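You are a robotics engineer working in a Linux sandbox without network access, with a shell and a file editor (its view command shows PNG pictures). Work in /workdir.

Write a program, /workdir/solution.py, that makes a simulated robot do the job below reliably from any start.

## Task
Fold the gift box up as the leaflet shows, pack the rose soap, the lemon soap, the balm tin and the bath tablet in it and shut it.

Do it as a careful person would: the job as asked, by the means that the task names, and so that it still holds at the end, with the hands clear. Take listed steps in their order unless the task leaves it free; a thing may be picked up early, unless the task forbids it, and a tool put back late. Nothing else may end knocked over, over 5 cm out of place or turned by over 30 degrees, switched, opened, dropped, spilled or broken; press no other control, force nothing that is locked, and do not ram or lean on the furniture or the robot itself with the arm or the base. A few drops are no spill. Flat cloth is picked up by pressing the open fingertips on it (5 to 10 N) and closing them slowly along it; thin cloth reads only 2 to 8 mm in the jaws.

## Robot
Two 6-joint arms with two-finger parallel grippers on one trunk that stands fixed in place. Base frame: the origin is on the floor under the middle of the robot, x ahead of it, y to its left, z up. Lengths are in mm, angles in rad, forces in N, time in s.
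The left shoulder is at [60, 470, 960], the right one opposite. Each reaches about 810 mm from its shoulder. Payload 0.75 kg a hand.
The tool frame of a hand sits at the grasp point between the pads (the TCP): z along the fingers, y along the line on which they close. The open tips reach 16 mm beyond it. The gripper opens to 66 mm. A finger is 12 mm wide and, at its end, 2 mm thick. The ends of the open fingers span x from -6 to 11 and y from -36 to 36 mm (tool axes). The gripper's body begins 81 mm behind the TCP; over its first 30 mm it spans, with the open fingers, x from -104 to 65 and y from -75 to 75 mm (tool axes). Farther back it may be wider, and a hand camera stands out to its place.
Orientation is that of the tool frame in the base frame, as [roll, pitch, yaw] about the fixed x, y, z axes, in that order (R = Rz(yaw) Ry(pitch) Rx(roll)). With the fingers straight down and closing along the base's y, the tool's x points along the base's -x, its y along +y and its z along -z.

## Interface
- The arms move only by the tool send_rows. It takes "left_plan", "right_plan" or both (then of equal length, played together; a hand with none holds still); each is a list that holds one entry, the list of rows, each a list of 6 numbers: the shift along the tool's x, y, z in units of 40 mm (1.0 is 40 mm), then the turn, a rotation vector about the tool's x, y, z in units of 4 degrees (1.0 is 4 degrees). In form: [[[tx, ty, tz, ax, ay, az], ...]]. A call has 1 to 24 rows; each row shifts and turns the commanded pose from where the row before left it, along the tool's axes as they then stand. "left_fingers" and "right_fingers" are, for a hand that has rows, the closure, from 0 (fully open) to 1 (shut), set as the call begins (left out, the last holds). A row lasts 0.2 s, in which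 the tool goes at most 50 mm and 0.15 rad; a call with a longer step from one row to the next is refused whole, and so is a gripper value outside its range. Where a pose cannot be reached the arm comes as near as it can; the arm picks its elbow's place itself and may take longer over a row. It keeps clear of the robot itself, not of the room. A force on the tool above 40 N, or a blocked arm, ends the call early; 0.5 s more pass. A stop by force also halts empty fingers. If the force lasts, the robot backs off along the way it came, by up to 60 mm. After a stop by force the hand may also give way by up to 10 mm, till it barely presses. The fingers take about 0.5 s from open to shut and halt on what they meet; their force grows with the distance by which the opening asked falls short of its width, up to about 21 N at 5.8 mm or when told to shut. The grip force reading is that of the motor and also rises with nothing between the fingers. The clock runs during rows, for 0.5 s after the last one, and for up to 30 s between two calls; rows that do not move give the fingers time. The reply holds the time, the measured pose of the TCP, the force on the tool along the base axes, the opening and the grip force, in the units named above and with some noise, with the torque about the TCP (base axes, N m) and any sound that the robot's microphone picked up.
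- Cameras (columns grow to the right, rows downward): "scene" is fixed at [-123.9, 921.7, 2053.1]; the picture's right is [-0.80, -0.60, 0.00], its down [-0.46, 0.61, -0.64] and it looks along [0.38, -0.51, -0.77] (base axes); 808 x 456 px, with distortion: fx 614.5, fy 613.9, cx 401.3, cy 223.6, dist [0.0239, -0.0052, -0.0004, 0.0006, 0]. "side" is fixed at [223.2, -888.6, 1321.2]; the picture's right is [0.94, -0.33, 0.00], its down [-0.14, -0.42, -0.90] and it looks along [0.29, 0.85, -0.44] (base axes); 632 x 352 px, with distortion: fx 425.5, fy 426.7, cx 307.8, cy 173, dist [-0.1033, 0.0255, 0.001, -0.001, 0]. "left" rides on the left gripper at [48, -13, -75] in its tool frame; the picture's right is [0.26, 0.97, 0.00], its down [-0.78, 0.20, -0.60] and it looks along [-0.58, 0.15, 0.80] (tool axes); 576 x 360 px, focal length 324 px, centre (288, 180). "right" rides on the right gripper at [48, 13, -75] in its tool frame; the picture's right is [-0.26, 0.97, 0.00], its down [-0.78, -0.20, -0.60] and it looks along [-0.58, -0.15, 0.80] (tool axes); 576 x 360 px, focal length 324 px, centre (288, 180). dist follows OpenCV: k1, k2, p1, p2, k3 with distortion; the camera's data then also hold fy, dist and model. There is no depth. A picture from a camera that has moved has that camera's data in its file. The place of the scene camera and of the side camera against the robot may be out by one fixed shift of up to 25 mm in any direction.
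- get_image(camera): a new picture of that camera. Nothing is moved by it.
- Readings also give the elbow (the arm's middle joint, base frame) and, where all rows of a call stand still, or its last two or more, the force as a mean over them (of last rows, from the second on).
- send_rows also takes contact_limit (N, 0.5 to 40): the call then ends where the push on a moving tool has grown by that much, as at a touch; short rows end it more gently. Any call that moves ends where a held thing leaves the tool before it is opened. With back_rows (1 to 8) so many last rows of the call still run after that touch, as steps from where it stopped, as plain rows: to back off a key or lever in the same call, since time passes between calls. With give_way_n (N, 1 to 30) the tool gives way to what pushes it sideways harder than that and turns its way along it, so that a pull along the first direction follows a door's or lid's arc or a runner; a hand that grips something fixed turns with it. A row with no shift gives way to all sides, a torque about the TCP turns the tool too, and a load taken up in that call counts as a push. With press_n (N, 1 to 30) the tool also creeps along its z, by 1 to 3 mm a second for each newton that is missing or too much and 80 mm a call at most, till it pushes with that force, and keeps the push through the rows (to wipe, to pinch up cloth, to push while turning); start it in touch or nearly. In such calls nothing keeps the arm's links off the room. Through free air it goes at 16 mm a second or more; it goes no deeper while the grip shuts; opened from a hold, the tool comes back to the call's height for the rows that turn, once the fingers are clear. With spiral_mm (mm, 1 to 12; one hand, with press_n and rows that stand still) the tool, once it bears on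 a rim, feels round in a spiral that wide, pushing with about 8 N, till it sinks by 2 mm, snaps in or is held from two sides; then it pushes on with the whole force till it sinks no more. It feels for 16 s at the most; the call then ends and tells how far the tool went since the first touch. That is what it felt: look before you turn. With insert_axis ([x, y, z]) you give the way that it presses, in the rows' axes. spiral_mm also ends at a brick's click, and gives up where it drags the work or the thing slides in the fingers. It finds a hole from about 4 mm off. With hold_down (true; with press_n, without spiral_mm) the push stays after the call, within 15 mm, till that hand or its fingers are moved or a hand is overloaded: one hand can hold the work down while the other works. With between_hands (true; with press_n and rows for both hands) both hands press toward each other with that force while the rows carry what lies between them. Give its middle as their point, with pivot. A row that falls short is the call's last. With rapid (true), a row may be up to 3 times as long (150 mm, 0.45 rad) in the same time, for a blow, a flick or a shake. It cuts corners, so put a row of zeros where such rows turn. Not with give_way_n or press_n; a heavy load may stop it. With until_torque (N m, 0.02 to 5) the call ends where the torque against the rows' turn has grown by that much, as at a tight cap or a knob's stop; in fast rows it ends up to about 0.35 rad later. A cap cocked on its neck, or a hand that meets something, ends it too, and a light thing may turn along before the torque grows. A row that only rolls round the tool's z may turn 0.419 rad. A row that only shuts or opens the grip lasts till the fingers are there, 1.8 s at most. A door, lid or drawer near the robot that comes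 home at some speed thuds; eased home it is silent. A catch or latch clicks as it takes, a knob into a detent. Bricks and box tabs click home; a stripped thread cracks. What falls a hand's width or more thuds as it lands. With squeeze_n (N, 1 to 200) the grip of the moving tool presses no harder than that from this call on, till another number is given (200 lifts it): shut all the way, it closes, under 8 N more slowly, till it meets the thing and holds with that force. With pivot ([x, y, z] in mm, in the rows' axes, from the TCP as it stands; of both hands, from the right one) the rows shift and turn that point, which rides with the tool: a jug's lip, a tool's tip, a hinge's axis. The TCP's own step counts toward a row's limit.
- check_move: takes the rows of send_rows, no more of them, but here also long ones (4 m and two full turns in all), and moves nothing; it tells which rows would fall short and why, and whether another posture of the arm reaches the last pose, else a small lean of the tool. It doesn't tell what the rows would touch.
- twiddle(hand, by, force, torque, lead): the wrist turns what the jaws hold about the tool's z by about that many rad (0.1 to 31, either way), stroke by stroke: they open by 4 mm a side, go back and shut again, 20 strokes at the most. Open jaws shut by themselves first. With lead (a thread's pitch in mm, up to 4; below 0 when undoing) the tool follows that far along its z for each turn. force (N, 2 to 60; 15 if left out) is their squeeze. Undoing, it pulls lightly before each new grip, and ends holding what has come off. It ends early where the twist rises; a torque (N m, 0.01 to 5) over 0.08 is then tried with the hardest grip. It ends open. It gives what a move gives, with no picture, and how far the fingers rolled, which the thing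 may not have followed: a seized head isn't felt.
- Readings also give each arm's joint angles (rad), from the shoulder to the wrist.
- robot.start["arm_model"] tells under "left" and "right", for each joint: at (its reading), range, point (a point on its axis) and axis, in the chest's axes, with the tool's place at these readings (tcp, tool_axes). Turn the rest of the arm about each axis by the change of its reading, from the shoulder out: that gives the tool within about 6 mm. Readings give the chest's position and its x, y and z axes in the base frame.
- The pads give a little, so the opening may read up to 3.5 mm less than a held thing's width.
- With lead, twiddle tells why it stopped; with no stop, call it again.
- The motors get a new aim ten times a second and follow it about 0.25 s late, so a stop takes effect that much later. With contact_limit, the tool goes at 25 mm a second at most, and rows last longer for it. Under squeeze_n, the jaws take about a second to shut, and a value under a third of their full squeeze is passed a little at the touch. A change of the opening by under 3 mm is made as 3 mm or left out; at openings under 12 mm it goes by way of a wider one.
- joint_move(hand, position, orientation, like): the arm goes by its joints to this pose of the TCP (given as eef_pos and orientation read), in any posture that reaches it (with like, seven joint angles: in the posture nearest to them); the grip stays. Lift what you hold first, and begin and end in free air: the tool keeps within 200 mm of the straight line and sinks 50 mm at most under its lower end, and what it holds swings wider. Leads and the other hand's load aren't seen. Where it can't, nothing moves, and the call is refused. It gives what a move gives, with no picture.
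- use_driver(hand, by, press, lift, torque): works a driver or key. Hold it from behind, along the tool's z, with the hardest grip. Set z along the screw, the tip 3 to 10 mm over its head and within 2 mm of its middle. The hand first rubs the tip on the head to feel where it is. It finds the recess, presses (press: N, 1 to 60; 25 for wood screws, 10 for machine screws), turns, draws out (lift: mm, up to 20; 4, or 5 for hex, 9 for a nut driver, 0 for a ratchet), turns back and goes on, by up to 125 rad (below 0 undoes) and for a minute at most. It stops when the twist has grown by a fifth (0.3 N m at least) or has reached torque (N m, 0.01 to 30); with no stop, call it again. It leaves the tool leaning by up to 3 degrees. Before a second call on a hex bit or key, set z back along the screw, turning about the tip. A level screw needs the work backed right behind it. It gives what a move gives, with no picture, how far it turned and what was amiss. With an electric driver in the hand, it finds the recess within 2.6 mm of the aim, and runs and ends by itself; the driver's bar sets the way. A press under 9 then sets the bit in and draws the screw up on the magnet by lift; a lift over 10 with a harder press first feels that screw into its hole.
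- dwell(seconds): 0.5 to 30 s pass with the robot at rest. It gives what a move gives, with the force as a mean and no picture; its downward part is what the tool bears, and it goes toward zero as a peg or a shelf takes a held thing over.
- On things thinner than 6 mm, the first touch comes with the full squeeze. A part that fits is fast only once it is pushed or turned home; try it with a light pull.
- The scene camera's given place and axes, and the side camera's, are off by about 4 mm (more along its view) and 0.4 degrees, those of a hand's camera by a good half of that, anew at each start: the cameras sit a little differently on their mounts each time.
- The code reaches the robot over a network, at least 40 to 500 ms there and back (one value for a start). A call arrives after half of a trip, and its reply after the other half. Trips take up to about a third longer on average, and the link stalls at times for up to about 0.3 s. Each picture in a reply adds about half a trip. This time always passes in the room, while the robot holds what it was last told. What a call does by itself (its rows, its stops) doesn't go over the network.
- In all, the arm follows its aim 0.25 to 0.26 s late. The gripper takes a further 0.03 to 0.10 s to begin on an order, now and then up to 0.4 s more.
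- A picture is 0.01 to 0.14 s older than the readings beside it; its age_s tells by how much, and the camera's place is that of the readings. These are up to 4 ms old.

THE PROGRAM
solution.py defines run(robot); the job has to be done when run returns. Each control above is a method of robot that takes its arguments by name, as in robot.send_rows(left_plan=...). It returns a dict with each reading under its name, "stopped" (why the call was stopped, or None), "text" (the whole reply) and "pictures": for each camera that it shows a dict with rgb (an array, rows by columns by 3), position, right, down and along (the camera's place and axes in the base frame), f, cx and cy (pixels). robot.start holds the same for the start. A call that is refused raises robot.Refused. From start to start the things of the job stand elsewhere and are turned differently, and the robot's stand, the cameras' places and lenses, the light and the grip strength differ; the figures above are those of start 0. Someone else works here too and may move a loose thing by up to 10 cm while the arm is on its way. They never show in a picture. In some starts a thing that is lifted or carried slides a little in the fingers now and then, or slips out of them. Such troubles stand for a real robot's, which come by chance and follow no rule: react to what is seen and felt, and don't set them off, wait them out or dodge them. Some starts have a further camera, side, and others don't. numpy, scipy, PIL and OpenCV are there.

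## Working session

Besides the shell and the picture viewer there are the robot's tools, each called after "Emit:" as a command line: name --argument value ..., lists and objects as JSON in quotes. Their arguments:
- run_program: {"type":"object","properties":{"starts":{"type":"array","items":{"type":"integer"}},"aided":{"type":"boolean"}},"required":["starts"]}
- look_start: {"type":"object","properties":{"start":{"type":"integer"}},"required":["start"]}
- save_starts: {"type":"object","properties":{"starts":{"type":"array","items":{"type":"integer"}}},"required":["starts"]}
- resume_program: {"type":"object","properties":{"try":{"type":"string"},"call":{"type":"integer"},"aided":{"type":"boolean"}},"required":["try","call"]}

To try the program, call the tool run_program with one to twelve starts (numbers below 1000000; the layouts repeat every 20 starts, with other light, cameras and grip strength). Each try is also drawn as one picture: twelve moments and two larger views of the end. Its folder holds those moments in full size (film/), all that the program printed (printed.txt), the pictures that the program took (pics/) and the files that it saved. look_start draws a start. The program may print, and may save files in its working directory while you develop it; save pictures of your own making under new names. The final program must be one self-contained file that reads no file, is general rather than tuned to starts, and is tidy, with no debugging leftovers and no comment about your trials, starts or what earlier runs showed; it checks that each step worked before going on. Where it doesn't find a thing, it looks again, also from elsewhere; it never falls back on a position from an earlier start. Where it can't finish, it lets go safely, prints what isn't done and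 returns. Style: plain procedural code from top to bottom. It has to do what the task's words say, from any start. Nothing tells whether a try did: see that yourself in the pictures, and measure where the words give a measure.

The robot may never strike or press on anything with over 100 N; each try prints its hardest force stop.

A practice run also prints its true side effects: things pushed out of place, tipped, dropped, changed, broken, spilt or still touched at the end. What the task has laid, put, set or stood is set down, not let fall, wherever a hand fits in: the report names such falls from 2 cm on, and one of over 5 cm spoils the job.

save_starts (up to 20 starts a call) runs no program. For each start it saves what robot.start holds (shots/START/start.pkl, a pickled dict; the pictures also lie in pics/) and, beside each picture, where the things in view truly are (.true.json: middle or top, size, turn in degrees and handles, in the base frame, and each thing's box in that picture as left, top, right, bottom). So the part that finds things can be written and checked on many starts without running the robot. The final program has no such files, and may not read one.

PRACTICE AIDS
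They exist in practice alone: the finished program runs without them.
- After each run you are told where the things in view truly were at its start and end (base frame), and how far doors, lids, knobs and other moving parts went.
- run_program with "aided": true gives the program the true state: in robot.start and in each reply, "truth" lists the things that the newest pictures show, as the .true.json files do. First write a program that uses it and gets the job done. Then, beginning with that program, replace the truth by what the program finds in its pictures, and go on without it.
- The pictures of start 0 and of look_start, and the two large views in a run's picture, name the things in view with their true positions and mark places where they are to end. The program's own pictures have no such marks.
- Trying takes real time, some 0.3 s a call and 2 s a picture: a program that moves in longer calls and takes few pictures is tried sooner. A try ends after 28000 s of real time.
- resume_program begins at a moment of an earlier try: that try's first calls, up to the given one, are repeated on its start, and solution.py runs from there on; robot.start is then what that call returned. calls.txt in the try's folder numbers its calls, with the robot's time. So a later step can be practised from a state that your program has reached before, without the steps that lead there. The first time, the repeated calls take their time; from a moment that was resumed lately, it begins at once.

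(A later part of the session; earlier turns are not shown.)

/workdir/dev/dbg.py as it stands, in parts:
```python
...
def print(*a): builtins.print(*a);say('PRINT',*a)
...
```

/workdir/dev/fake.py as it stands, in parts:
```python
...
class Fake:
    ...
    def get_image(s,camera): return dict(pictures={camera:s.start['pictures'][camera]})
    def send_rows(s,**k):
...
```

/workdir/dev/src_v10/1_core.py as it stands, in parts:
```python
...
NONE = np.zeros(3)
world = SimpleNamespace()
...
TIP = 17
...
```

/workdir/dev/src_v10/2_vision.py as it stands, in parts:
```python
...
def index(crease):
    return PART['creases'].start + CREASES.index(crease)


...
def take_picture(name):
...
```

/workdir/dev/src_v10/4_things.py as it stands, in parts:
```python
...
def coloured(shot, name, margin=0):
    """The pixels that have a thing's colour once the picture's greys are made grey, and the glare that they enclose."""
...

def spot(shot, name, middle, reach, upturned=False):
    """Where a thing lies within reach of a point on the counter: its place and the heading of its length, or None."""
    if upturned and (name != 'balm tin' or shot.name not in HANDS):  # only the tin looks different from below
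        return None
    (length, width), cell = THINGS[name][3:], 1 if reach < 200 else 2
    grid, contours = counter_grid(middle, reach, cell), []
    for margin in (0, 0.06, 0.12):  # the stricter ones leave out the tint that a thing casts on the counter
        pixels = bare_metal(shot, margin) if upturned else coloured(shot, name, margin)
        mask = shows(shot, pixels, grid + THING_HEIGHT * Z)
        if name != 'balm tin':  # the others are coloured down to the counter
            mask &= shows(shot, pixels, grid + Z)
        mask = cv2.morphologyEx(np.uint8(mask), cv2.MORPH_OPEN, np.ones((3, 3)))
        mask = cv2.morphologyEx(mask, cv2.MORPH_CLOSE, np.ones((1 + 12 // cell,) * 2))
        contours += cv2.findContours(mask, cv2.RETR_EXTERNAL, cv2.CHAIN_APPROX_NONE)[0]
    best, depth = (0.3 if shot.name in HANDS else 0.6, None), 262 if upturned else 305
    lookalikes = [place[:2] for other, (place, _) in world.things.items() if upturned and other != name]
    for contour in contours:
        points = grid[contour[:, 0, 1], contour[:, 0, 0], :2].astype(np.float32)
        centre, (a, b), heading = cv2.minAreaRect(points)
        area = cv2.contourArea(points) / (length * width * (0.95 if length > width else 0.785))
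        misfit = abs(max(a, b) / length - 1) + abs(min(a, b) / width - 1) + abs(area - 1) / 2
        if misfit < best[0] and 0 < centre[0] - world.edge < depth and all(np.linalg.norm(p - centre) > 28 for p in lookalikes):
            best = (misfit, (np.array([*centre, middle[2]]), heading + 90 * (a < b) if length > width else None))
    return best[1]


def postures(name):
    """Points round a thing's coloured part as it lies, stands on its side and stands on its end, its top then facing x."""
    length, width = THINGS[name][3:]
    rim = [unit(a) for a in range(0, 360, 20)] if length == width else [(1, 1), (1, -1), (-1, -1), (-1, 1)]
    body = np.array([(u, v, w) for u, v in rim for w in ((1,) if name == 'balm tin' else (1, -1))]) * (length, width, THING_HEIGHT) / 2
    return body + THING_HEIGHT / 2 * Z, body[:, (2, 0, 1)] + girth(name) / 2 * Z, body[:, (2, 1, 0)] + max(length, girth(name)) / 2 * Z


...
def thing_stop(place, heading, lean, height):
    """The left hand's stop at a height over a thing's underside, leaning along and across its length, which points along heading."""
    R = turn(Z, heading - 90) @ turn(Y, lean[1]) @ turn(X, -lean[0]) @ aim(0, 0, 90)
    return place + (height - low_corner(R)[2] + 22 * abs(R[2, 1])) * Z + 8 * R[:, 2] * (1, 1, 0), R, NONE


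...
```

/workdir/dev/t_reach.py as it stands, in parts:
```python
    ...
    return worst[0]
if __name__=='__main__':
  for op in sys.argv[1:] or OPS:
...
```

View /workdir/v/a.png

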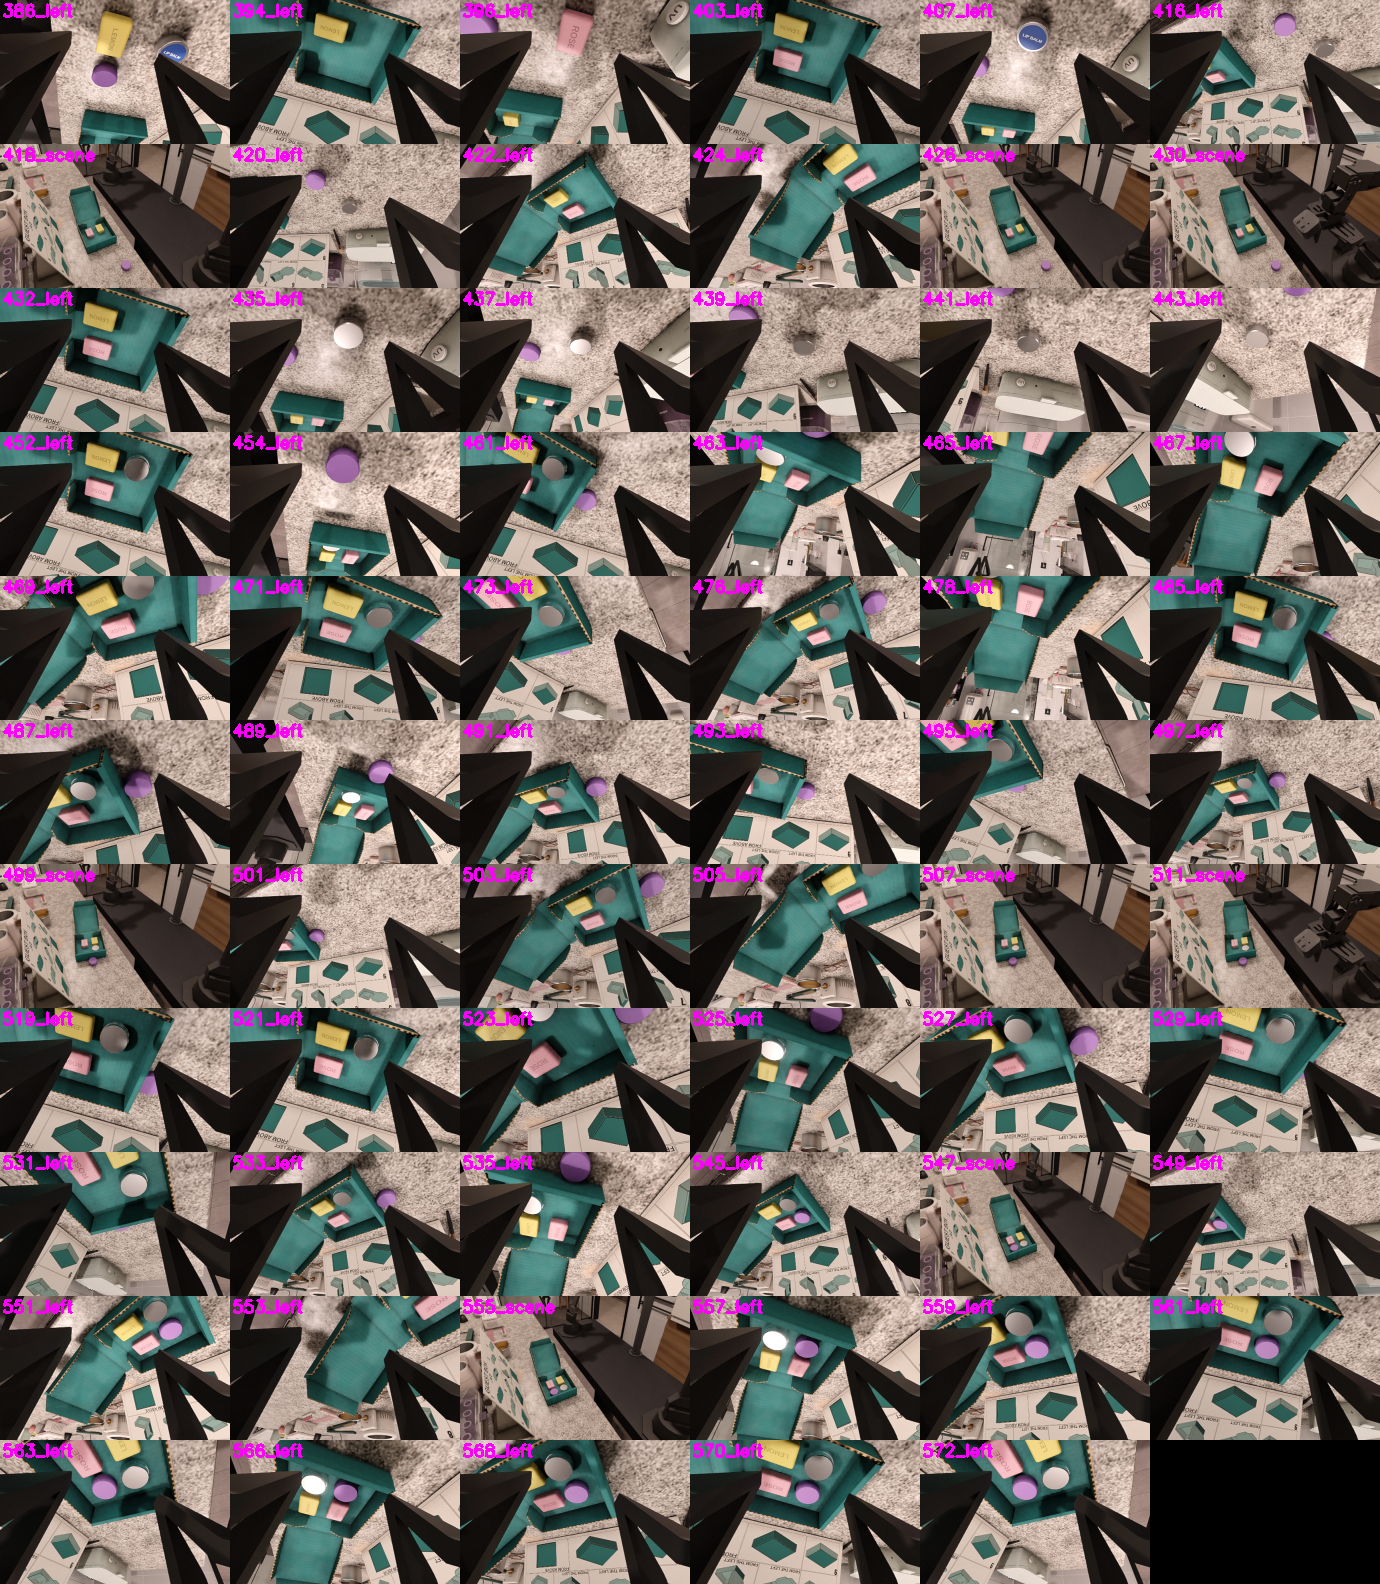

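```bash
cd /workdir && python3 - <<'E'
import glob,os,cv2,numpy as np
for d in sorted(glob.glob('runs/147_start14*')+glob.glob('runs/152_start1*')+glob.glob('runs/15[45]_start1*')):
    pics=sorted(p.split('/')[-1][:-4] for p in glob.glob(d+'/pics/*.png') if '/000_' not in p)
    s=''.join(p[4].upper() if p[4]=='s' else p[4] for p in pics)
    tail=s[s.rfind('rrrr')+4:]
    print(d[-3:],tail,end=' | ')
rows=[]
for s in (176,175,179,174):
    fs=sorted(glob.glob(f'runs/155_start{s}/pics/*.png'))[-6:]
    ims=[]
    for f in fs:
        im=cv2.resize(cv2.imread(f),(230,144),interpolation=cv2.INTER_AREA);cv2.putText(im,f'{s} '+os.path.basename(f)[:-4],(2,14),0,.45,(255,0,255),1);ims.append(im)
    rows.append(np.hstack(ims))
cv2.imwrite('v/a.png',np.vstack(rows))
E
sed -n '402,409p;482,492p' runs/155_start178/calls.txt
```

```text
140 lllllllllllllrll | 141 llllllllllrll | 142 llllllllllllllllSlllrll | 143 llllllllllrll | 144 llllllllllrll | 145 llllllllllrll | 146 lllllllllllrll | 147 llllllllllrll | 148 llllllllllrll | 149 llllllllllllllllllllllrll | 150 llllllllllrll | 151 llllllllllrll | 152 llllllllllrll | 153 lrrllllllllllrll | 154 llllrlllllllSrllSlllllll | 155 llllllllllrll | 156 llllllllllllllrll | 157 llllllllllrll | 158 llllllllllrll | 159 llllllllllrll | 154 lllllllllllllrll | 160 llllllllllrll | 161 lrrllllllllllrll | 162 llllllllllrll | 163 lllllllllllllrll | 164 lrrlllllllllllllrll | 165 llllllllllrll | 166 lllllllSlllllllSlllllllllllllllllrll | 167 llllllllllrll | 168 llllllllllrll | 169 llllllllllrll | 170 llllllllllrll | 171 llllllllllrll | 172 llllllllllrll | 173 llllllllllrll | 174 llllllllllSlllSllllllllllllllllllllllllllllrll | 175 llllllllllllllrll | 176 llllllllllrll | 177 llllllllllrll | 178 llllllllSlllSSllllllllllllllllllllllllSlllSSllllllllllSlllSllllllll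 | 179 llllllllllrll | 402 896.3 s get_image
403 899.0 s send_rows
404 902.0 s send_rows
405 906.2 s send_rows
406 907.5 s send_rows
407 908.7 s send_rows
408 913.3 s send_rows
409 913.4 s get_image
482 1048.0 s get_image
483 1051.1 s send_rows
484 1054.1 s send_rows
485 1056.9 s send_rows
486 1057.6 s joint_move
487 1058.4 s joint_move
488 1060.0 s send_rows
489 1061.1 s send_rows
490 1064.5 s send_rows
491 1064.6 s get_image
492 1069.1 s send_rows
```

View /workdir/v/a.png

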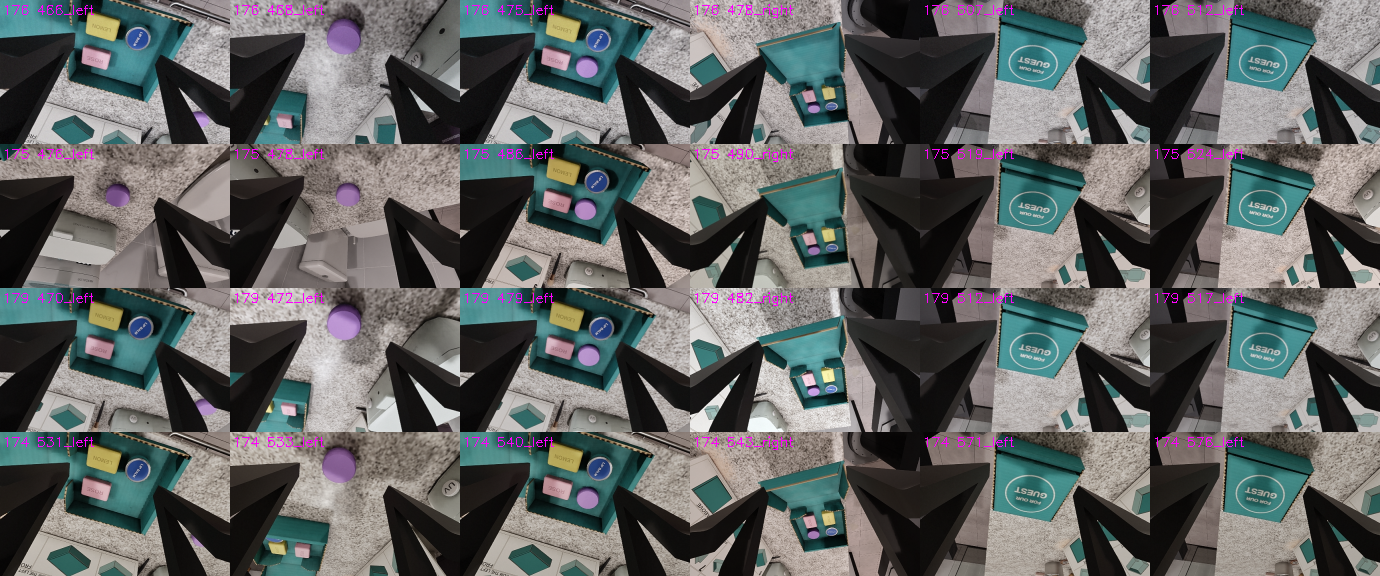

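```bash
cd /workdir && cat > solution.py <<'E'
import numpy as np, cv2
from scipy.spatial.transform import Rotation
np.set_printoptions(precision=1, suppress=True)
def run(robot):
    def show(tag, r):
        g = robot.get_image(camera='left')
        t = {x['name']: x for x in g['truth']}
        x = t.get('bath tablet'); b = t.get('gift box')
        print(tag, np.array(r['left_eef_pos']), r['left_opening'], r['stopped'], x and (np.array(x['centre']), round(x.get('tilt', 0))), b and np.array(b['centre']))
    r = robot.start
    show('start', r)
    R = Rotation.from_euler('xyz', r['left_orientation']).as_matrix()
    def go(v, n):
        return robot.send_rows(left_plan=[[[*(R.T @ np.array(v) / n / 40).tolist(), 0, 0, 0]] * n])
    show('up', go((0, 0, 53), 3))
    show('across', go((15, -50, 0), 3))
    show('across', go((15, -50, 0), 3))
    show('across', go((15, -50, 0), 3))
E
```

```text
(no output)
```

Emit:
resume_program --try "155_start178" --call 404 --aided true

```text
start 178: the program ran to its end; ended at 908 s after 9 calls; force stops 0; side effects: gb fizzer is still touched; picture: runs/156_start178/film.png
truly, at the start (base frame, mm): gift box middle [397.0, -53.0, 839.0], turned 172.0 degrees; rose soap middle [425.0, 254.0, 847.0], turned -86.0 degrees; gift box inside top [397.0, -55.0, 841.0], turned 172.0 degrees; lemon soap middle [360.0, 174.0, 847.0], turned -72.0 degrees; balm tin middle [441.0, 183.0, 847.0], turned -8.0 degrees; bath tablet middle [340.0, 270.0, 847.0], turned -29.0 degrees; gift box right side middle [300.0, -39.0, 839.0], turned to 0.0 degrees (shut 90.0, open 0.0); gift box right front ear middle [314.0, 65.0, 839.0], turned to -0.0 degrees (shut 90.0, open 0.0); gift box right back ear middle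 [286.0, -141.0, 839.0], turned to 0.0 degrees (shut 90.0, open 0.0); gift box front wall middle [411.0, 49.0, 839.0], turned to -0.0 degrees (shut 90.0, open 0.0); gift box back wall middle [383.0, -155.0, 839.0], turned to -0.0 degrees (shut 90.0, open 0.0); gift box wall top middle [414.0, 74.0, 839.0], turned to 0.0 degrees (shut 90.0, open 0.0); gift box inner wall middle [418.0, 98.0, 839.0], turned to 0.0 degrees (shut 90.0, open 0.0); gift box left side middle [494.0, -66.0, 839.0], turned to 0.0 degrees (shut 90.0, open 0.0); gift box right lid wing middle [281.0, -243.0, 839.0], turned to 0.0 degrees (shut 90.0, open 0.0); gift box left front ear middle [508.0, 38.0, 839.0], turned to -0.0 degrees (shut 90.0, open 0.0)
truly, at the end (base frame, mm): gift box middle [398.0, 23.0, 839.0], turned 179.0 degrees; rose soap middle [427.0, -7.0, 850.0], turned -91.0 degrees; gift box inside top [398.0, 21.0, 841.0], turned 179.0 degrees; lemon soap middle [366.0, -12.0, 850.0], turned -91.0 degrees; balm tin middle [369.0, 48.0, 850.0], turned -153.0 degrees; bath tablet middle [382.0, 127.0, 884.0], turned -28.0 degrees; gift box wall top middle [399.0, 101.0, 883.0], turned to 85.7 degrees (shut 90.0, open 0.0); gift box front wall middle [399.0, 104.0, 861.0], turned to 89.3 degrees (shut 90.0, open 0.0); gift box inner wall middle [399.0, 97.0, 862.0], turned to 93.3 degrees (shut 90.0, open 0.0); gift box right front ear middle [349.0, 102.0, 862.0], turned to 89.5 degrees (shut 90.0, open 0.0); gift box left front ear middle [449.0, 100.0, 862.0], turned to 89.5 degrees (shut 90.0, open 0.0); gift box right side middle [321.0, 24.0, 861.0], turned to 88.8 degrees (shut 90.0, open 0.0); gift box left side middle [475.0, 22.0, 861.0], turned to 88.8 degrees (shut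 90.0, open 0.0); gift box right back ear middle [344.0, -57.0, 861.0], turned to 85.0 degrees (shut 90.0, open 0.0); gift box left back ear middle [450.0, -57.0, 861.0], turned to 88.3 degrees (shut 90.0, open 0.0); gift box back wall middle [397.0, -79.0, 848.0], turned to 21.9 degrees (shut 90.0, open 0.0)
truly, parts that move: gift box right side turns from 90 (shut) to 0 (open) degrees: 0 at the start, 0 to 156.8 on the way, 88.8 at the end; gift box right front ear turns from 90 (shut) to 0 (open) degrees: -0 at the start, -63.5 to 164.9 on the way, 89.5 at the end; gift box right back ear turns from 90 (shut) to 0 (open) degrees: 0 at the start, -63.4 to 165.9 on the way, 85 at the end; gift box front wall turns from 90 (shut) to 0 (open) degrees: -0 at the start, -0 to 91.7 on the way, 89.3 at the end; gift box back wall turns from 90 (shut) to 0 (open) degrees: -0 at the start, -1.4 to 71.5 on the way, 21.9 at the end; gift box wall top turns from 90 (shut) to 0 (open) degrees: 0 at the start, 0 to 114.2 on the way, 85.7 at the end; gift box inner wall turns from 90 (shut) to 0 (open) degrees: 0 at the start, 0 to 107.4 on the way, 93.3 at the end; gift box left side turns from 90 (shut) to 0 (open) degrees: 0 at the start, 0 to 154.1 on the way, 88.8 at the end
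start [338.2 268.2 859.5] 39.9 None (array([339., 270., 847.]), 0) [393.  54. 839.]
up [333.5 270.1 900.1] 39.9 None (array([334., 272., 888.]), 2) [393.  54. 839.]
across [350.9 220.5 907.2] 39.9 None (array([352., 223., 895.]), 1) [393.  54. 839.]
across [366.9 170.7 906.8] 38.4 None (array([368., 175., 885.]), 1) [393.  54. 839.]
across [380.2 122.4 905.4] 38.4 None (array([382., 127., 884.]), 2) [398.  23. 839.]
```

```bash
cd /workdir && cp dev/clean_v10.py solution.py && sed -n 118,160p src/2_vision.py && cat > /tmp/m.py <<'E'
import sys,json,glob,cv2,numpy as np
sys.path.insert(0,'/workdir/dev')
import importlib.util
spec=importlib.util.spec_from_file_location('S','/workdir/dev/clean_v10.py');S=importlib.util.module_from_spec(spec);spec.loader.exec_module(S)
E
cat dev/t_metal.py | head -40; head -c 600 runs/155_start178/pics/463_left.json
```

```text
def expect(angles, spread=8):
    """Notes that creases should now stand at about these angles."""
    for crease, degrees in angles.items():
        i = index(crease)
        world.state[i], world.cov[i], world.cov[:, i] = degrees, 0, 0
        world.cov[i, i] = spread ** 2


def unsettle(shift=3, yaw=2, creases=2):
    """Notes that the box has been touched."""
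    noise = np.zeros(len(SPREAD))
    noise[PART['box']] = shift, shift, 0.2, yaw
    noise[PART['creases']] = np.where(world.state[PART['creases']] > 8, creases, creases / 2)
    world.cov += np.diag(noise ** 2)


def take_picture(name):
    picture = ask(world.robot.get_image, camera=name)['pictures'][name]
    rgb = cv2.GaussianBlur(np.asarray(picture['rgb'], np.float32), (0, 0), 0.7)
    red, green, blue = cv2.split(rgb)
    shot = SimpleNamespace(name=name, rgb=rgb, light=green, place=np.array(picture['position'], float), axes=picture_axes(picture),
                           teal=(green + blue) / 2 - red - 1.5 * np.maximum(np.abs(green - blue) - 0.15 * green, 0),
                           focal=np.array([picture['f'], picture.get('fy', picture['f'])]), dist=picture.get('dist', [0] * 5),
                           centre=np.array([picture['cx'], picture['cy']]) - 0.5, size=np.array(green.shape[::-1]))
    shot.tan = (red - blue) / (green + 20)
    shot.card = np.where((shot.teal > 0.2 * (green + 8)) & (green > 25), 1, np.where(rgb.min(2) > 90, -1, 0)).astype(np.float32)
    if name in HANDS:
        arm = world.arms[name]
        R = shot.axes @ arm.camera_axes.T
        shot.q = inverse(arm, shot.place - R @ arm.camera_place, R)[0]
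    return shot


def camera_pose(shot, state):
    error = state[PART[shot.name]]
    if shot.name == 'scene':
        return shot.place + error[:3], rot(error[3:]) @ shot.axes
    arm, (p, R) = world.arms[shot.name], true_pose(shot.name, shot.q, state)
    return p + R @ (arm.camera_place + error[9:12]), R @ rot(error[12:]) @ arm.camera_axes


def project(shot, camera, points):
    local = (points - camera[0]) @ camera[1]
import sys,glob,json,os,re,time
exec(''.join(open(f).read() for f in sorted(glob.glob('/workdir/src/*.py'))))
EDGE={k:357 for k in(0,1,8,14,16)}|{k:307 for k in(12,15,19)}|{k:257 for k in(2,5,7,10,11,13,17,18)}|{k:207 for k in(3,4,6,9)}
def load(f):
    j=json.load(open(f[:-4]+'.json'));j['rgb']=cv2.imread(f)[...,::-1];name=f[:-4].split('_')[-1]
    world.robot=SimpleNamespace(get_image=lambda camera:{'pictures':{camera:j}})
    world.arms={name:SimpleNamespace(camera_axes=np.eye(3),camera_place=NONE)};globals()['inverse']=lambda *a:[0]
    s=take_picture(name);s.camera=(s.place,s.axes);return s
{"position": [410.6, 171.0, 967.6], "right": [0.9697, 0.2146, -0.117], "down": [0.1732, -0.2658, 0.9484], "along": [0.1724, -0.9398, -0.2949], "f": 324.1, "cx": 288.0, "cy": 180.0, "age_s": 0.104}
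```

```bash
cd /workdir && python3 - <<'E'
import glob,os,cv2,numpy as np
rows=[]
for d in ('147_start142','147_start149','155_start174'):
    fs=sorted(f for f in glob.glob(f'runs/{d}/pics/*.png') if '/000_' not in f)
    s=''.join(os.path.basename(p)[4] for p in fs);k=s.rfind('rrrr')+5
    fs=fs[k:k+24]
    ims=[]
    for f in fs:
        im=cv2.resize(cv2.imread(f),(172,108),interpolation=cv2.INTER_AREA);cv2.putText(im,d[-3:]+' '+os.path.basename(f)[:-4],(2,12),0,.4,(255,0,255),1);ims.append(im)
    ims+=[ims[0]*0]*(24-len(ims))
    rows+= [np.hstack(ims[i:i+8]) for i in (0,8,16)]
cv2.imwrite('v/a.png',np.vstack(rows))
E
```

```text
(no output)
```

View /workdir/v/a.png

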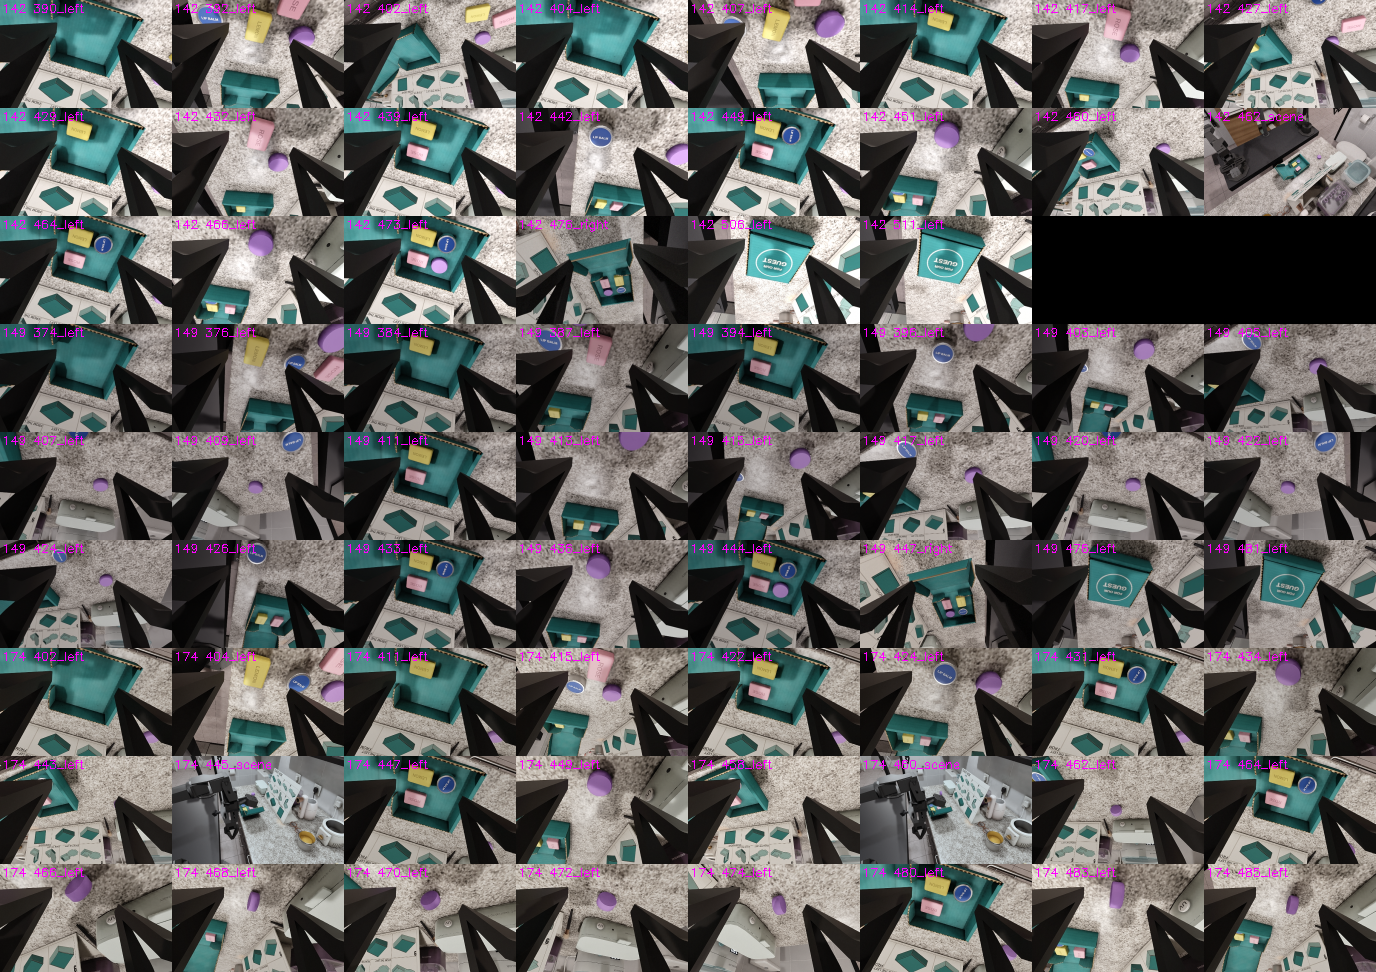

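```bash
cd /workdir && cat > /tmp/m.py <<'E'
exec(open('/workdir/dev/t_metal.py').read().split('def load')[0])
def load(f):
    j=json.load(open(f[:-4]+'.json'));j['rgb']=cv2.imread(f)[...,::-1];name=f[:-4].split('_')[-1]
    world.clicks=0;world.robot=SimpleNamespace(get_image=lambda camera:{'pictures':{camera:j},'text':''})
    world.arms={name:SimpleNamespace(camera_axes=np.eye(3),camera_place=NONE)};globals()['inverse']=lambda *a:[0]
    s=take_picture(name);s.camera=(s.place,s.axes);return s
if __name__=='__main__':
    world.edge=257;world.things={};ims=[]
    for n in (461,463,465,476,478,485,487,497,503,523,533,545,551):
        s=load(f'/workdir/runs/155_start178/pics/{n}_left.png');m=coloured(s,'bath tablet')
        f=spot(s,'bath tablet',np.array([400,100,838.]),130);r=spot(s,'rose soap',np.array([400,100,838.]),130)
        print(n,f and f[0].round(),r and r[0].round())
        im=np.uint8(s.rgb[...,::-1]).copy();im[m]=(0,255,0);im=cv2.resize(im,(288,180));cv2.putText(im,str(n),(2,14),0,.5,(255,0,255),2);ims.append(im)
    ims+=[ims[0]*0]*(-len(ims)%5);cv2.imwrite('/workdir/v/a.png',np.vstack([np.hstack(ims[i:i+5]) for i in range(0,len(ims),5)]))
E
python3 /tmp/m.py
```

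```text
461 [431.  73. 838.] None
463 None None
465 None None
476 [432.  68. 838.] None
478 None None
485 None None
487 [433.  71. 838.] None
497 [436.  60. 838.] None
503 [433.  68. 838.] None
523 None [422.  10. 838.]
533 [433. 143. 838.] [434.  -3. 838.]
545 [436.  56. 838.] [436.  -4. 838.]
551 [428.  65. 838.] [430.   3. 838.]
```

View /workdir/v/a.png

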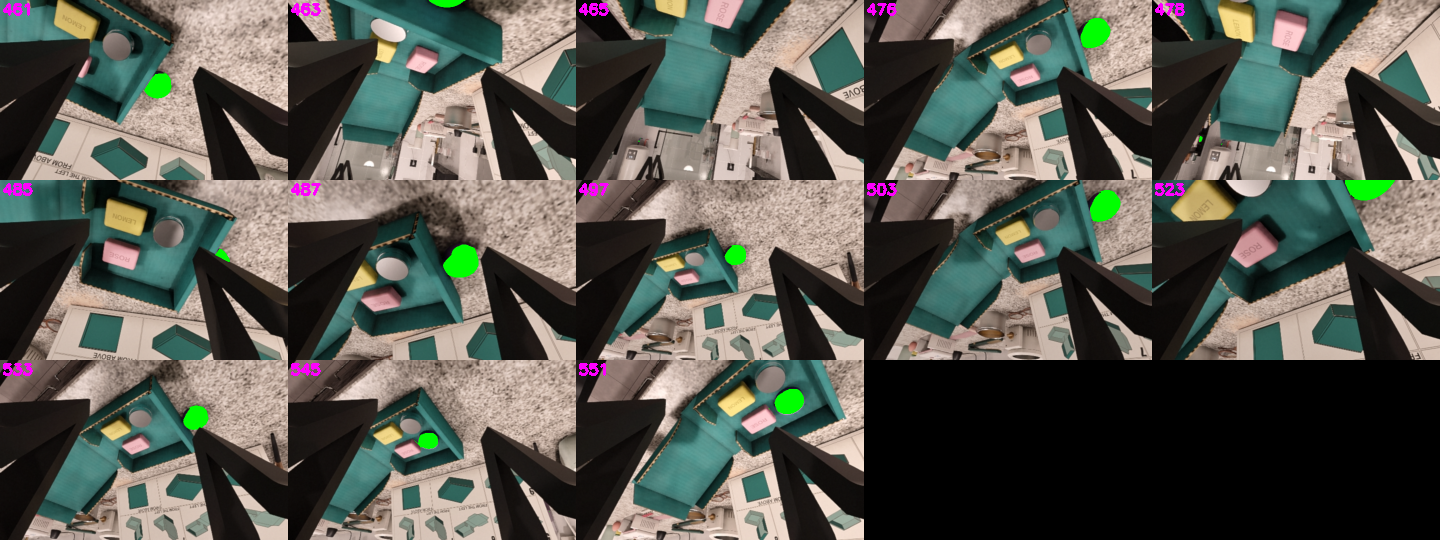

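```bash
cd /workdir && cat > /tmp/m2.py <<'E'
exec(open('/tmp/m.py').read().split("if __name__")[0])
world.edge=257;world.things={}
src=open('/workdir/src/4_things.py').read()
a=src.index('def spot(');b=src.index('def postures')
exec(src[a:b].replace("        if misfit < best[0]","        if min(a,b)>20: log.append((round(misfit,2),round(a),round(b),round(area,2)))\n        if misfit < best[0]"))
for n in ('476_left','497_left','499_scene','501_left','503_left','533_left','545_left','547_scene','551_left'):
    s=load(f'/workdir/runs/155_start178/pics/{n}.png')
    for reach in (130,400):
        log=[];f=spot(s,'bath tablet',np.array([387,100,838.]),reach);print(n,reach,f and f[0].round(),sorted(log)[:2])
# hover geometry
cam=np.array([48,-13,-75.]);ax=np.array([[.26,.97,0],[-.78,.2,-.6],[-.58,.15,.8]]).T
for L in (8,16,24,32,40,44):
    out=[]
    for div,off in ((45,12),(22,8),(26,8)):
        for ahead,h in ((25,75),(10,110)):
            p,R,_=thing_stop(np.array([0,ahead+h*max(L-off,0)/div,0.]),90,(L,0),h)
            c=p-TIP*R[:,2]+R@cam;v=(np.array([0,0,10.])-c)@(R@ax)
            out.append((288+324*v[0]/v[2],180+324*v[1]/v[2]))
    print(L,[tuple(map(round,o)) for o in out])
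E
python3 /tmp/m2.py
```

```text
476_left 130 [432.  68. 838.] [(0.21, 34, 40, 0.89), (0.22, 35, 42, 0.95)]
476_left 400 [433.  68. 838.] [(0.25, 34, 42, 0.92), (0.27, 33, 40, 0.86)]
497_left 130 [436.  60. 838.] [(0.08, 41, 38, 0.98), (0.19, 37, 44, 1.03)]
497_left 400 [436.  60. 838.] [(0.07, 40, 38, 0.96), (0.08, 40, 38, 0.94)]
499_scene 130 [417.  86. 838.] [(0.05, 39, 40, 0.95), (0.08, 38, 40, 0.94)]
499_scene 400 [418.  86. 838.] [(0.21, 36, 38, 0.88), (0.21, 36, 38, 0.89)]
501_left 130 [444.  53. 838.] [(0.2, 38, 45, 1.06), (0.21, 39, 45, 1.13)]
501_left 400 [442.  52. 838.] [(0.05, 40, 38, 0.99), (0.09, 42, 40, 1.07)]
503_left 130 [433.  68. 838.] [(0.26, 33, 41, 0.86), (0.28, 33, 42, 0.89)]
503_left 400 [434.  69. 838.] [(0.29, 33, 40, 0.82), (0.32, 33, 42, 0.86)]
533_left 130 [433. 143. 838.] [(0.17, 37, 43, 0.99), (0.18, 36, 42, 0.95)]
533_left 400 [433. 144. 838.] [(0.14, 37, 42, 1.0), (0.21, 35, 42, 0.93)]
545_left 130 [436.  56. 838.] [(0.2, 41, 35, 0.9), (0.23, 42, 35, 0.9)]
545_left 400 [436.  56. 838.] [(0.22, 40, 34, 0.86), (0.22, 40, 34, 0.86)]
547_scene 130 None [(0.78, 24, 34, 0.54), (0.78, 24, 34, 0.54)]
547_scene 400 None [(0.84, 24, 32, 0.51), (0.84, 24, 32, 0.51)]
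551_left 130 [428.  65. 838.] [(0.17, 40, 35, 0.91), (0.17, 40, 35, 0.91)]
551_left 400 [428.  65. 838.] [(0.27, 38, 34, 0.86), (0.27, 38, 34, 0.86)]
8 [(281, 92), (291, 37), (281, 92), (291, 37), (281, 92), (291, 37)]
16 [(283, 80), (294, 24), (275, 110), (281, 70), (276, 104), (283, 62)]
24 [(283, 76), (293, 26), (271, 117), (275, 88), (274, 108), (278, 75)]
32 [(284, 68), (292, 22), (270, 114), (272, 93), (273, 104), (276, 78)]
40 [(286, 56), (294, 13), (270, 104), (271, 86), (274, 94), (276, 71)]
44 [(287, 49), (295, 7), (271, 97), (272, 80), (275, 86), (276, 65)]
```

```bash
cd /workdir && sed -n 85,117p src/2_vision.py; sed -n 215,345p src/2_vision.py; for n in 452 454 461 463 465 478 485 487; do cat runs/155_start178/pics/${n}_left.json | cut -c1-140; echo; done
```

```text
        start, way = (eye - t) @ R, (points - eye) @ R
        share = (np.sign(start[2]) * HALF_CARD - start[2]) / np.where(np.abs(way[:, 2]) < 1e-9, 1e-9, way[:, 2])
        hit = (share > 0) & (panel_at(start[0] + share * way[:, 0], start[1] + share * way[:, 1]) == label)
        nearest = np.where(hit, np.minimum(nearest, share), nearest)
    return nearest


# ---------------------------------------------------------------- the filter

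# An arm's part: six joint offsets, the shoulder's shift, the camera's shift and turn on its mount.
# 'sway' is what the joints are off by in one picture only.
PART = dict(left=slice(0, 15), right=slice(15, 30), scene=slice(30, 36), sway=slice(36, 42), box=slice(42, 46), creases=slice(46, 60))
ARM_SPREAD = [0.012, 0.008, 0.006, 0.04, 0.03, 0.04] + [4] * 3 + [3] * 3 + [0.003] * 3
SPREAD = np.array(ARM_SPREAD * 2 + [15] * 3 + [0.008] * 3 + [0.001] * 6 + [50, 50, 15, 10] + [0.5] * 14)
COUNTER_HEIGHT = 840
# Fingertip outlines in the left hand's pictures (px from the front corner), and that corner in the tool's frame.
FINGER_OUTLINE = {-1: np.array([(-31, 3), (0, 0), (-2, 32), (-13, 52)]), 1: np.array([(32, 17.5), (0, 0), (-13.5, 25.5), (-9, 48.5)])}
FINGER_CORNER = np.array([5.4, 35.9, 24.2])


def index(crease):
    return PART['creases'].start + CREASES.index(crease)


def angle(crease):
    return world.state[index(crease)]


def stands(crease, least):
    """Whether the last picture showed this panel folded that far."""
    return angle(crease) > least and world.panel_hits[crease] > 5


    near = np.clip(best[:, None] + np.arange(-2, 3), 0, len(offsets) - 1)
    weight = np.take_along_axis(score, near, 1) ** 2 + 1e-9
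    return np.sum(weight * offsets[near], 1) / weight.sum(1), score.max(1) > 0.07


def jacobian(function, state, parts):
    value = function(state)
    J = np.zeros((len(value), len(state)))
    for i in np.concatenate([np.arange(len(state))[PART[part]] for part in parts]):
        nudged = state.copy()
        nudged[i] += 1e-3 * SPREAD[i]
        J[:, i] = (function(nudged) - value) / (1e-3 * SPREAD[i])
    return value, J


def silhouette(shot, state):
    (Rs, ts), camera = panel_frames(state), camera_pose(shot, state)
    mask = np.zeros(shot.light.shape, np.uint8)
    for outline, R, t in zip(OUTLINES, Rs, ts):
        cv2.fillPoly(mask, [np.round(project(shot, camera, outline @ R[:, :2].T + t)).astype(np.int32)], 1)
    return mask


def fit(shot, prior, cov, reach, state=None):
    """Pulls the model onto the card's edges in a picture, from reach pixels away."""
    state, prior_weight = (prior if state is None else state).copy(), np.linalg.inv(cov)
    result = SimpleNamespace(hits=0, share=0, misfit=1, score=-np.inf)
    for reach in [*np.geomspace(reach, 3, 2 + int(2.2 * np.log(reach / 3))).round(), 3]:
        panel, flat, pixels, normal, kind = visible_rim(shot, state)
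        if len(panel) < 10:
            return result
        offset, found = match_rim(shot, pixels, normal, kind, reach)
        goal = pixels + offset[:, None] * normal

        def misses(state):
            Rs, ts = panel_frames(state)
            points = np.einsum('nij,nj->ni', Rs[panel], flat) + ts[panel]
            return np.sum((project(shot, camera_pose(shot, state), points) - goal) * normal, 1)

        miss, J = jacobian(misses, state, (shot.name, 'sway', 'box', 'creases'))
        scale, change = max(0.8, reach / 5), np.zeros(len(state))
        for _ in range(5):
            weight = found / (scale ** 2 + (miss + J @ change) ** 2) / 6
            information = J.T @ (weight[:, None] * J) + prior_weight
            change = -np.linalg.solve(information, J.T @ (weight * miss) + prior_weight @ (state - prior))
        state += change
    hit = found & (np.abs(miss + J @ change) < 1.5)
    drawn = silhouette(shot, state)
    missing = np.sum(cv2.erode(drawn, np.ones((7, 7))) * (shot.card < 0))
    outside = 1 - cv2.dilate(drawn, np.ones((7, 7)))
    border = outside * cv2.dilate(drawn, np.ones((21, 21)))
    extra, spill = np.sum(outside * (shot.card > 0)), np.sum(border * (shot.card > 0)) / max(np.sum(border * (shot.card != 0)), 1)
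    unhidden = np.sum(sample(shot.rgb.max(2), pixels[None] - 3 * normal)[0] > 30).clip(1)
    belied = np.sum(~hit & (np.abs(sample(shot.card, pixels[None] - 3 * normal) + sample(shot.card, pixels[None] + 4 * normal))[0] > 1.5))
    return SimpleNamespace(state=state, cov=np.linalg.inv(information), hits=hit.sum(), share=hit.sum() / unhidden,
                           misfit=max(missing / max(drawn.sum(), 1), spill), score=hit.sum() - belied / 2 - (missing + extra) / 60,
                           panel_hits=dict(zip(PANELS, np.bincount(panel[hit], minlength=len(PANELS)))))


def counter_grid(middle, reach, cell):
    """Points on the counter's plane round a place: rows along x, columns along y."""
    steps = np.arange(-reach, reach + 1, cell)
    return middle + np.stack(np.meshgrid(steps, steps, [0], indexing='ij'), -1)[:, :, 0]


def search(shot, state, reach, yaws):
    """The box's place at which its shadow on the counter best covers the teal in a picture."""
    camera, cell = camera_pose(shot, state), 4
    middle = state[PART['box']][:3]
    seen = sample(shot.card, project(shot, camera, counter_grid(middle, reach + 400, cell)))
    best = (-np.inf, state)
    for yaw in yaws:
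        turned = state.copy()
        turned[PART['box']] += 0, 0, 0, yaw
        mask = np.zeros((201, 201), np.float32)
        for outline, R, t in zip(OUTLINES, *panel_frames(turned)):
            rays = outline @ R[:, :2].T + t - camera[0]
            shadow = camera[0] + rays * ((middle[2] - camera[0][2]) / np.minimum(rays[:, 2:], -20))
            cv2.fillPoly(mask, [np.round((shadow - middle)[:, 1::-1] / cell + 100).astype(np.int32)], 1)
        _, score, _, (column, row) = cv2.minMaxLoc(cv2.matchTemplate(seen, mask, cv2.TM_CCORR))
        turned[PART['box']] += row * cell - reach, column * cell - reach, 0, 0
        best = max(best, (score, turned), key=lambda entry: entry[0])
    return best[1]


def forget_sway():
    """Makes room for one picture's own error."""
    sway = PART['sway']
    world.state[sway], world.cov[sway], world.cov[:, sway] = 0, 0, 0
    world.cov[sway, sway] = np.diag(SPREAD[sway] ** 2)


def trusted(result):
    return result.hits > 30 and result.share > min(0.33 + result.misfit, 0.6)


def look(name, guesses=({},), reach=16):
    """Takes a picture and learns from it, trying each guess at the creases. Returns None if the card is not made out."""
    shot, priors = take_picture(name), []
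    expect(world.locked, 1)
    for guess in guesses:
        priors.append(world.state.copy())
        priors[-1][[index(crease) for crease in guess]] = list(guess.values())
    result = max((fit(shot, prior, world.cov, reach) for prior in priors), key=lambda result: result.score)
    if not trusted(result) or result.misfit > 0.14:
        cov = world.cov.copy()
        cov[PART['box'], PART['box']] += np.diag([50, 50, 0, 15]) ** 2
        again = max((fit(shot, prior, cov, 25, search(shot, prior, 140 if name in HANDS else 320, range(-40, 41, 4))) for prior in priors),
                    key=lambda result: result.score)
        result = again if again.score > result.score + 15 else result
    if not trusted(result):
        return None
    world.state, world.cov, world.panel_hits = result.state, result.cov, result.panel_hits
    shot.camera, shot.misfit = camera_pose(shot, world.state), result.misfit
    forget_sway()
    return shot


def calibrate_mount(hand, shots):
    """Learns how the camera sits on the hand from where the open fingertips show."""
    arm = world.arms[hand]
    light = np.minimum(np.max([shot.light for shot in shots], 0), 130)
    shifts = np.mgrid[-26:26:0.5, -26:26:0.5].reshape(2, -1).T

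    def corners(state):
        error = state[PART[hand]]
        camera = arm.camera_place + error[9:12], rot(error[12:]) @ arm.camera_axes
        return project(shots[0], camera, FINGER_CORNER * [(1, -1, 1), (1, 1, 1)]).ravel()

    expected, J = jacobian(corners, world.state, [hand])
    offsets = []
{"position": [285.9, 48.2, 1067.2], "right": [-0.2353, 0.9558, -0.1761], "down": [0.7603, 0.2938, 0.5793], "along": [0.6055, 0.0023, -0.7959

{"position": [324.2, 349.1, 998.2], "right": [0.9682, 0.2503, 0.002], "down": [0.1732, -0.6757, 0.7166], "along": [0.1808, -0.6935, -0.6975]

{"position": [284.2, 48.3, 1064.0], "right": [-0.2491, 0.9527, -0.1743], "down": [0.7589, 0.3038, 0.5759], "along": [0.6017, 0.0112, -0.7987

{"position": [410.6, 171.0, 967.6], "right": [0.9697, 0.2146, -0.117], "down": [0.1732, -0.2658, 0.9484], "along": [0.1724, -0.9398, -0.2949

{"position": [436.9, 94.0, 1004.2], "right": [0.9925, 0.0443, -0.1143], "down": [0.1222, -0.2948, 0.9477], "along": [0.0084, -0.9545, -0.298

{"position": [452.2, 109.3, 976.6], "right": [0.9937, 0.0069, -0.1123], "down": [0.1092, -0.2967, 0.9487], "along": [-0.0269, -0.955, -0.295

{"position": [295.7, -2.2, 1063.5], "right": [-0.0282, 0.9858, -0.1659], "down": [0.8054, 0.1208, 0.5803], "along": [0.5921, -0.1172, -0.797

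{"position": [297.6, 129.1, 998.5], "right": [0.5906, 0.8058, -0.0422], "down": [0.5741, -0.3829, 0.7237], "along": [0.5671, -0.4517, -0.688
```

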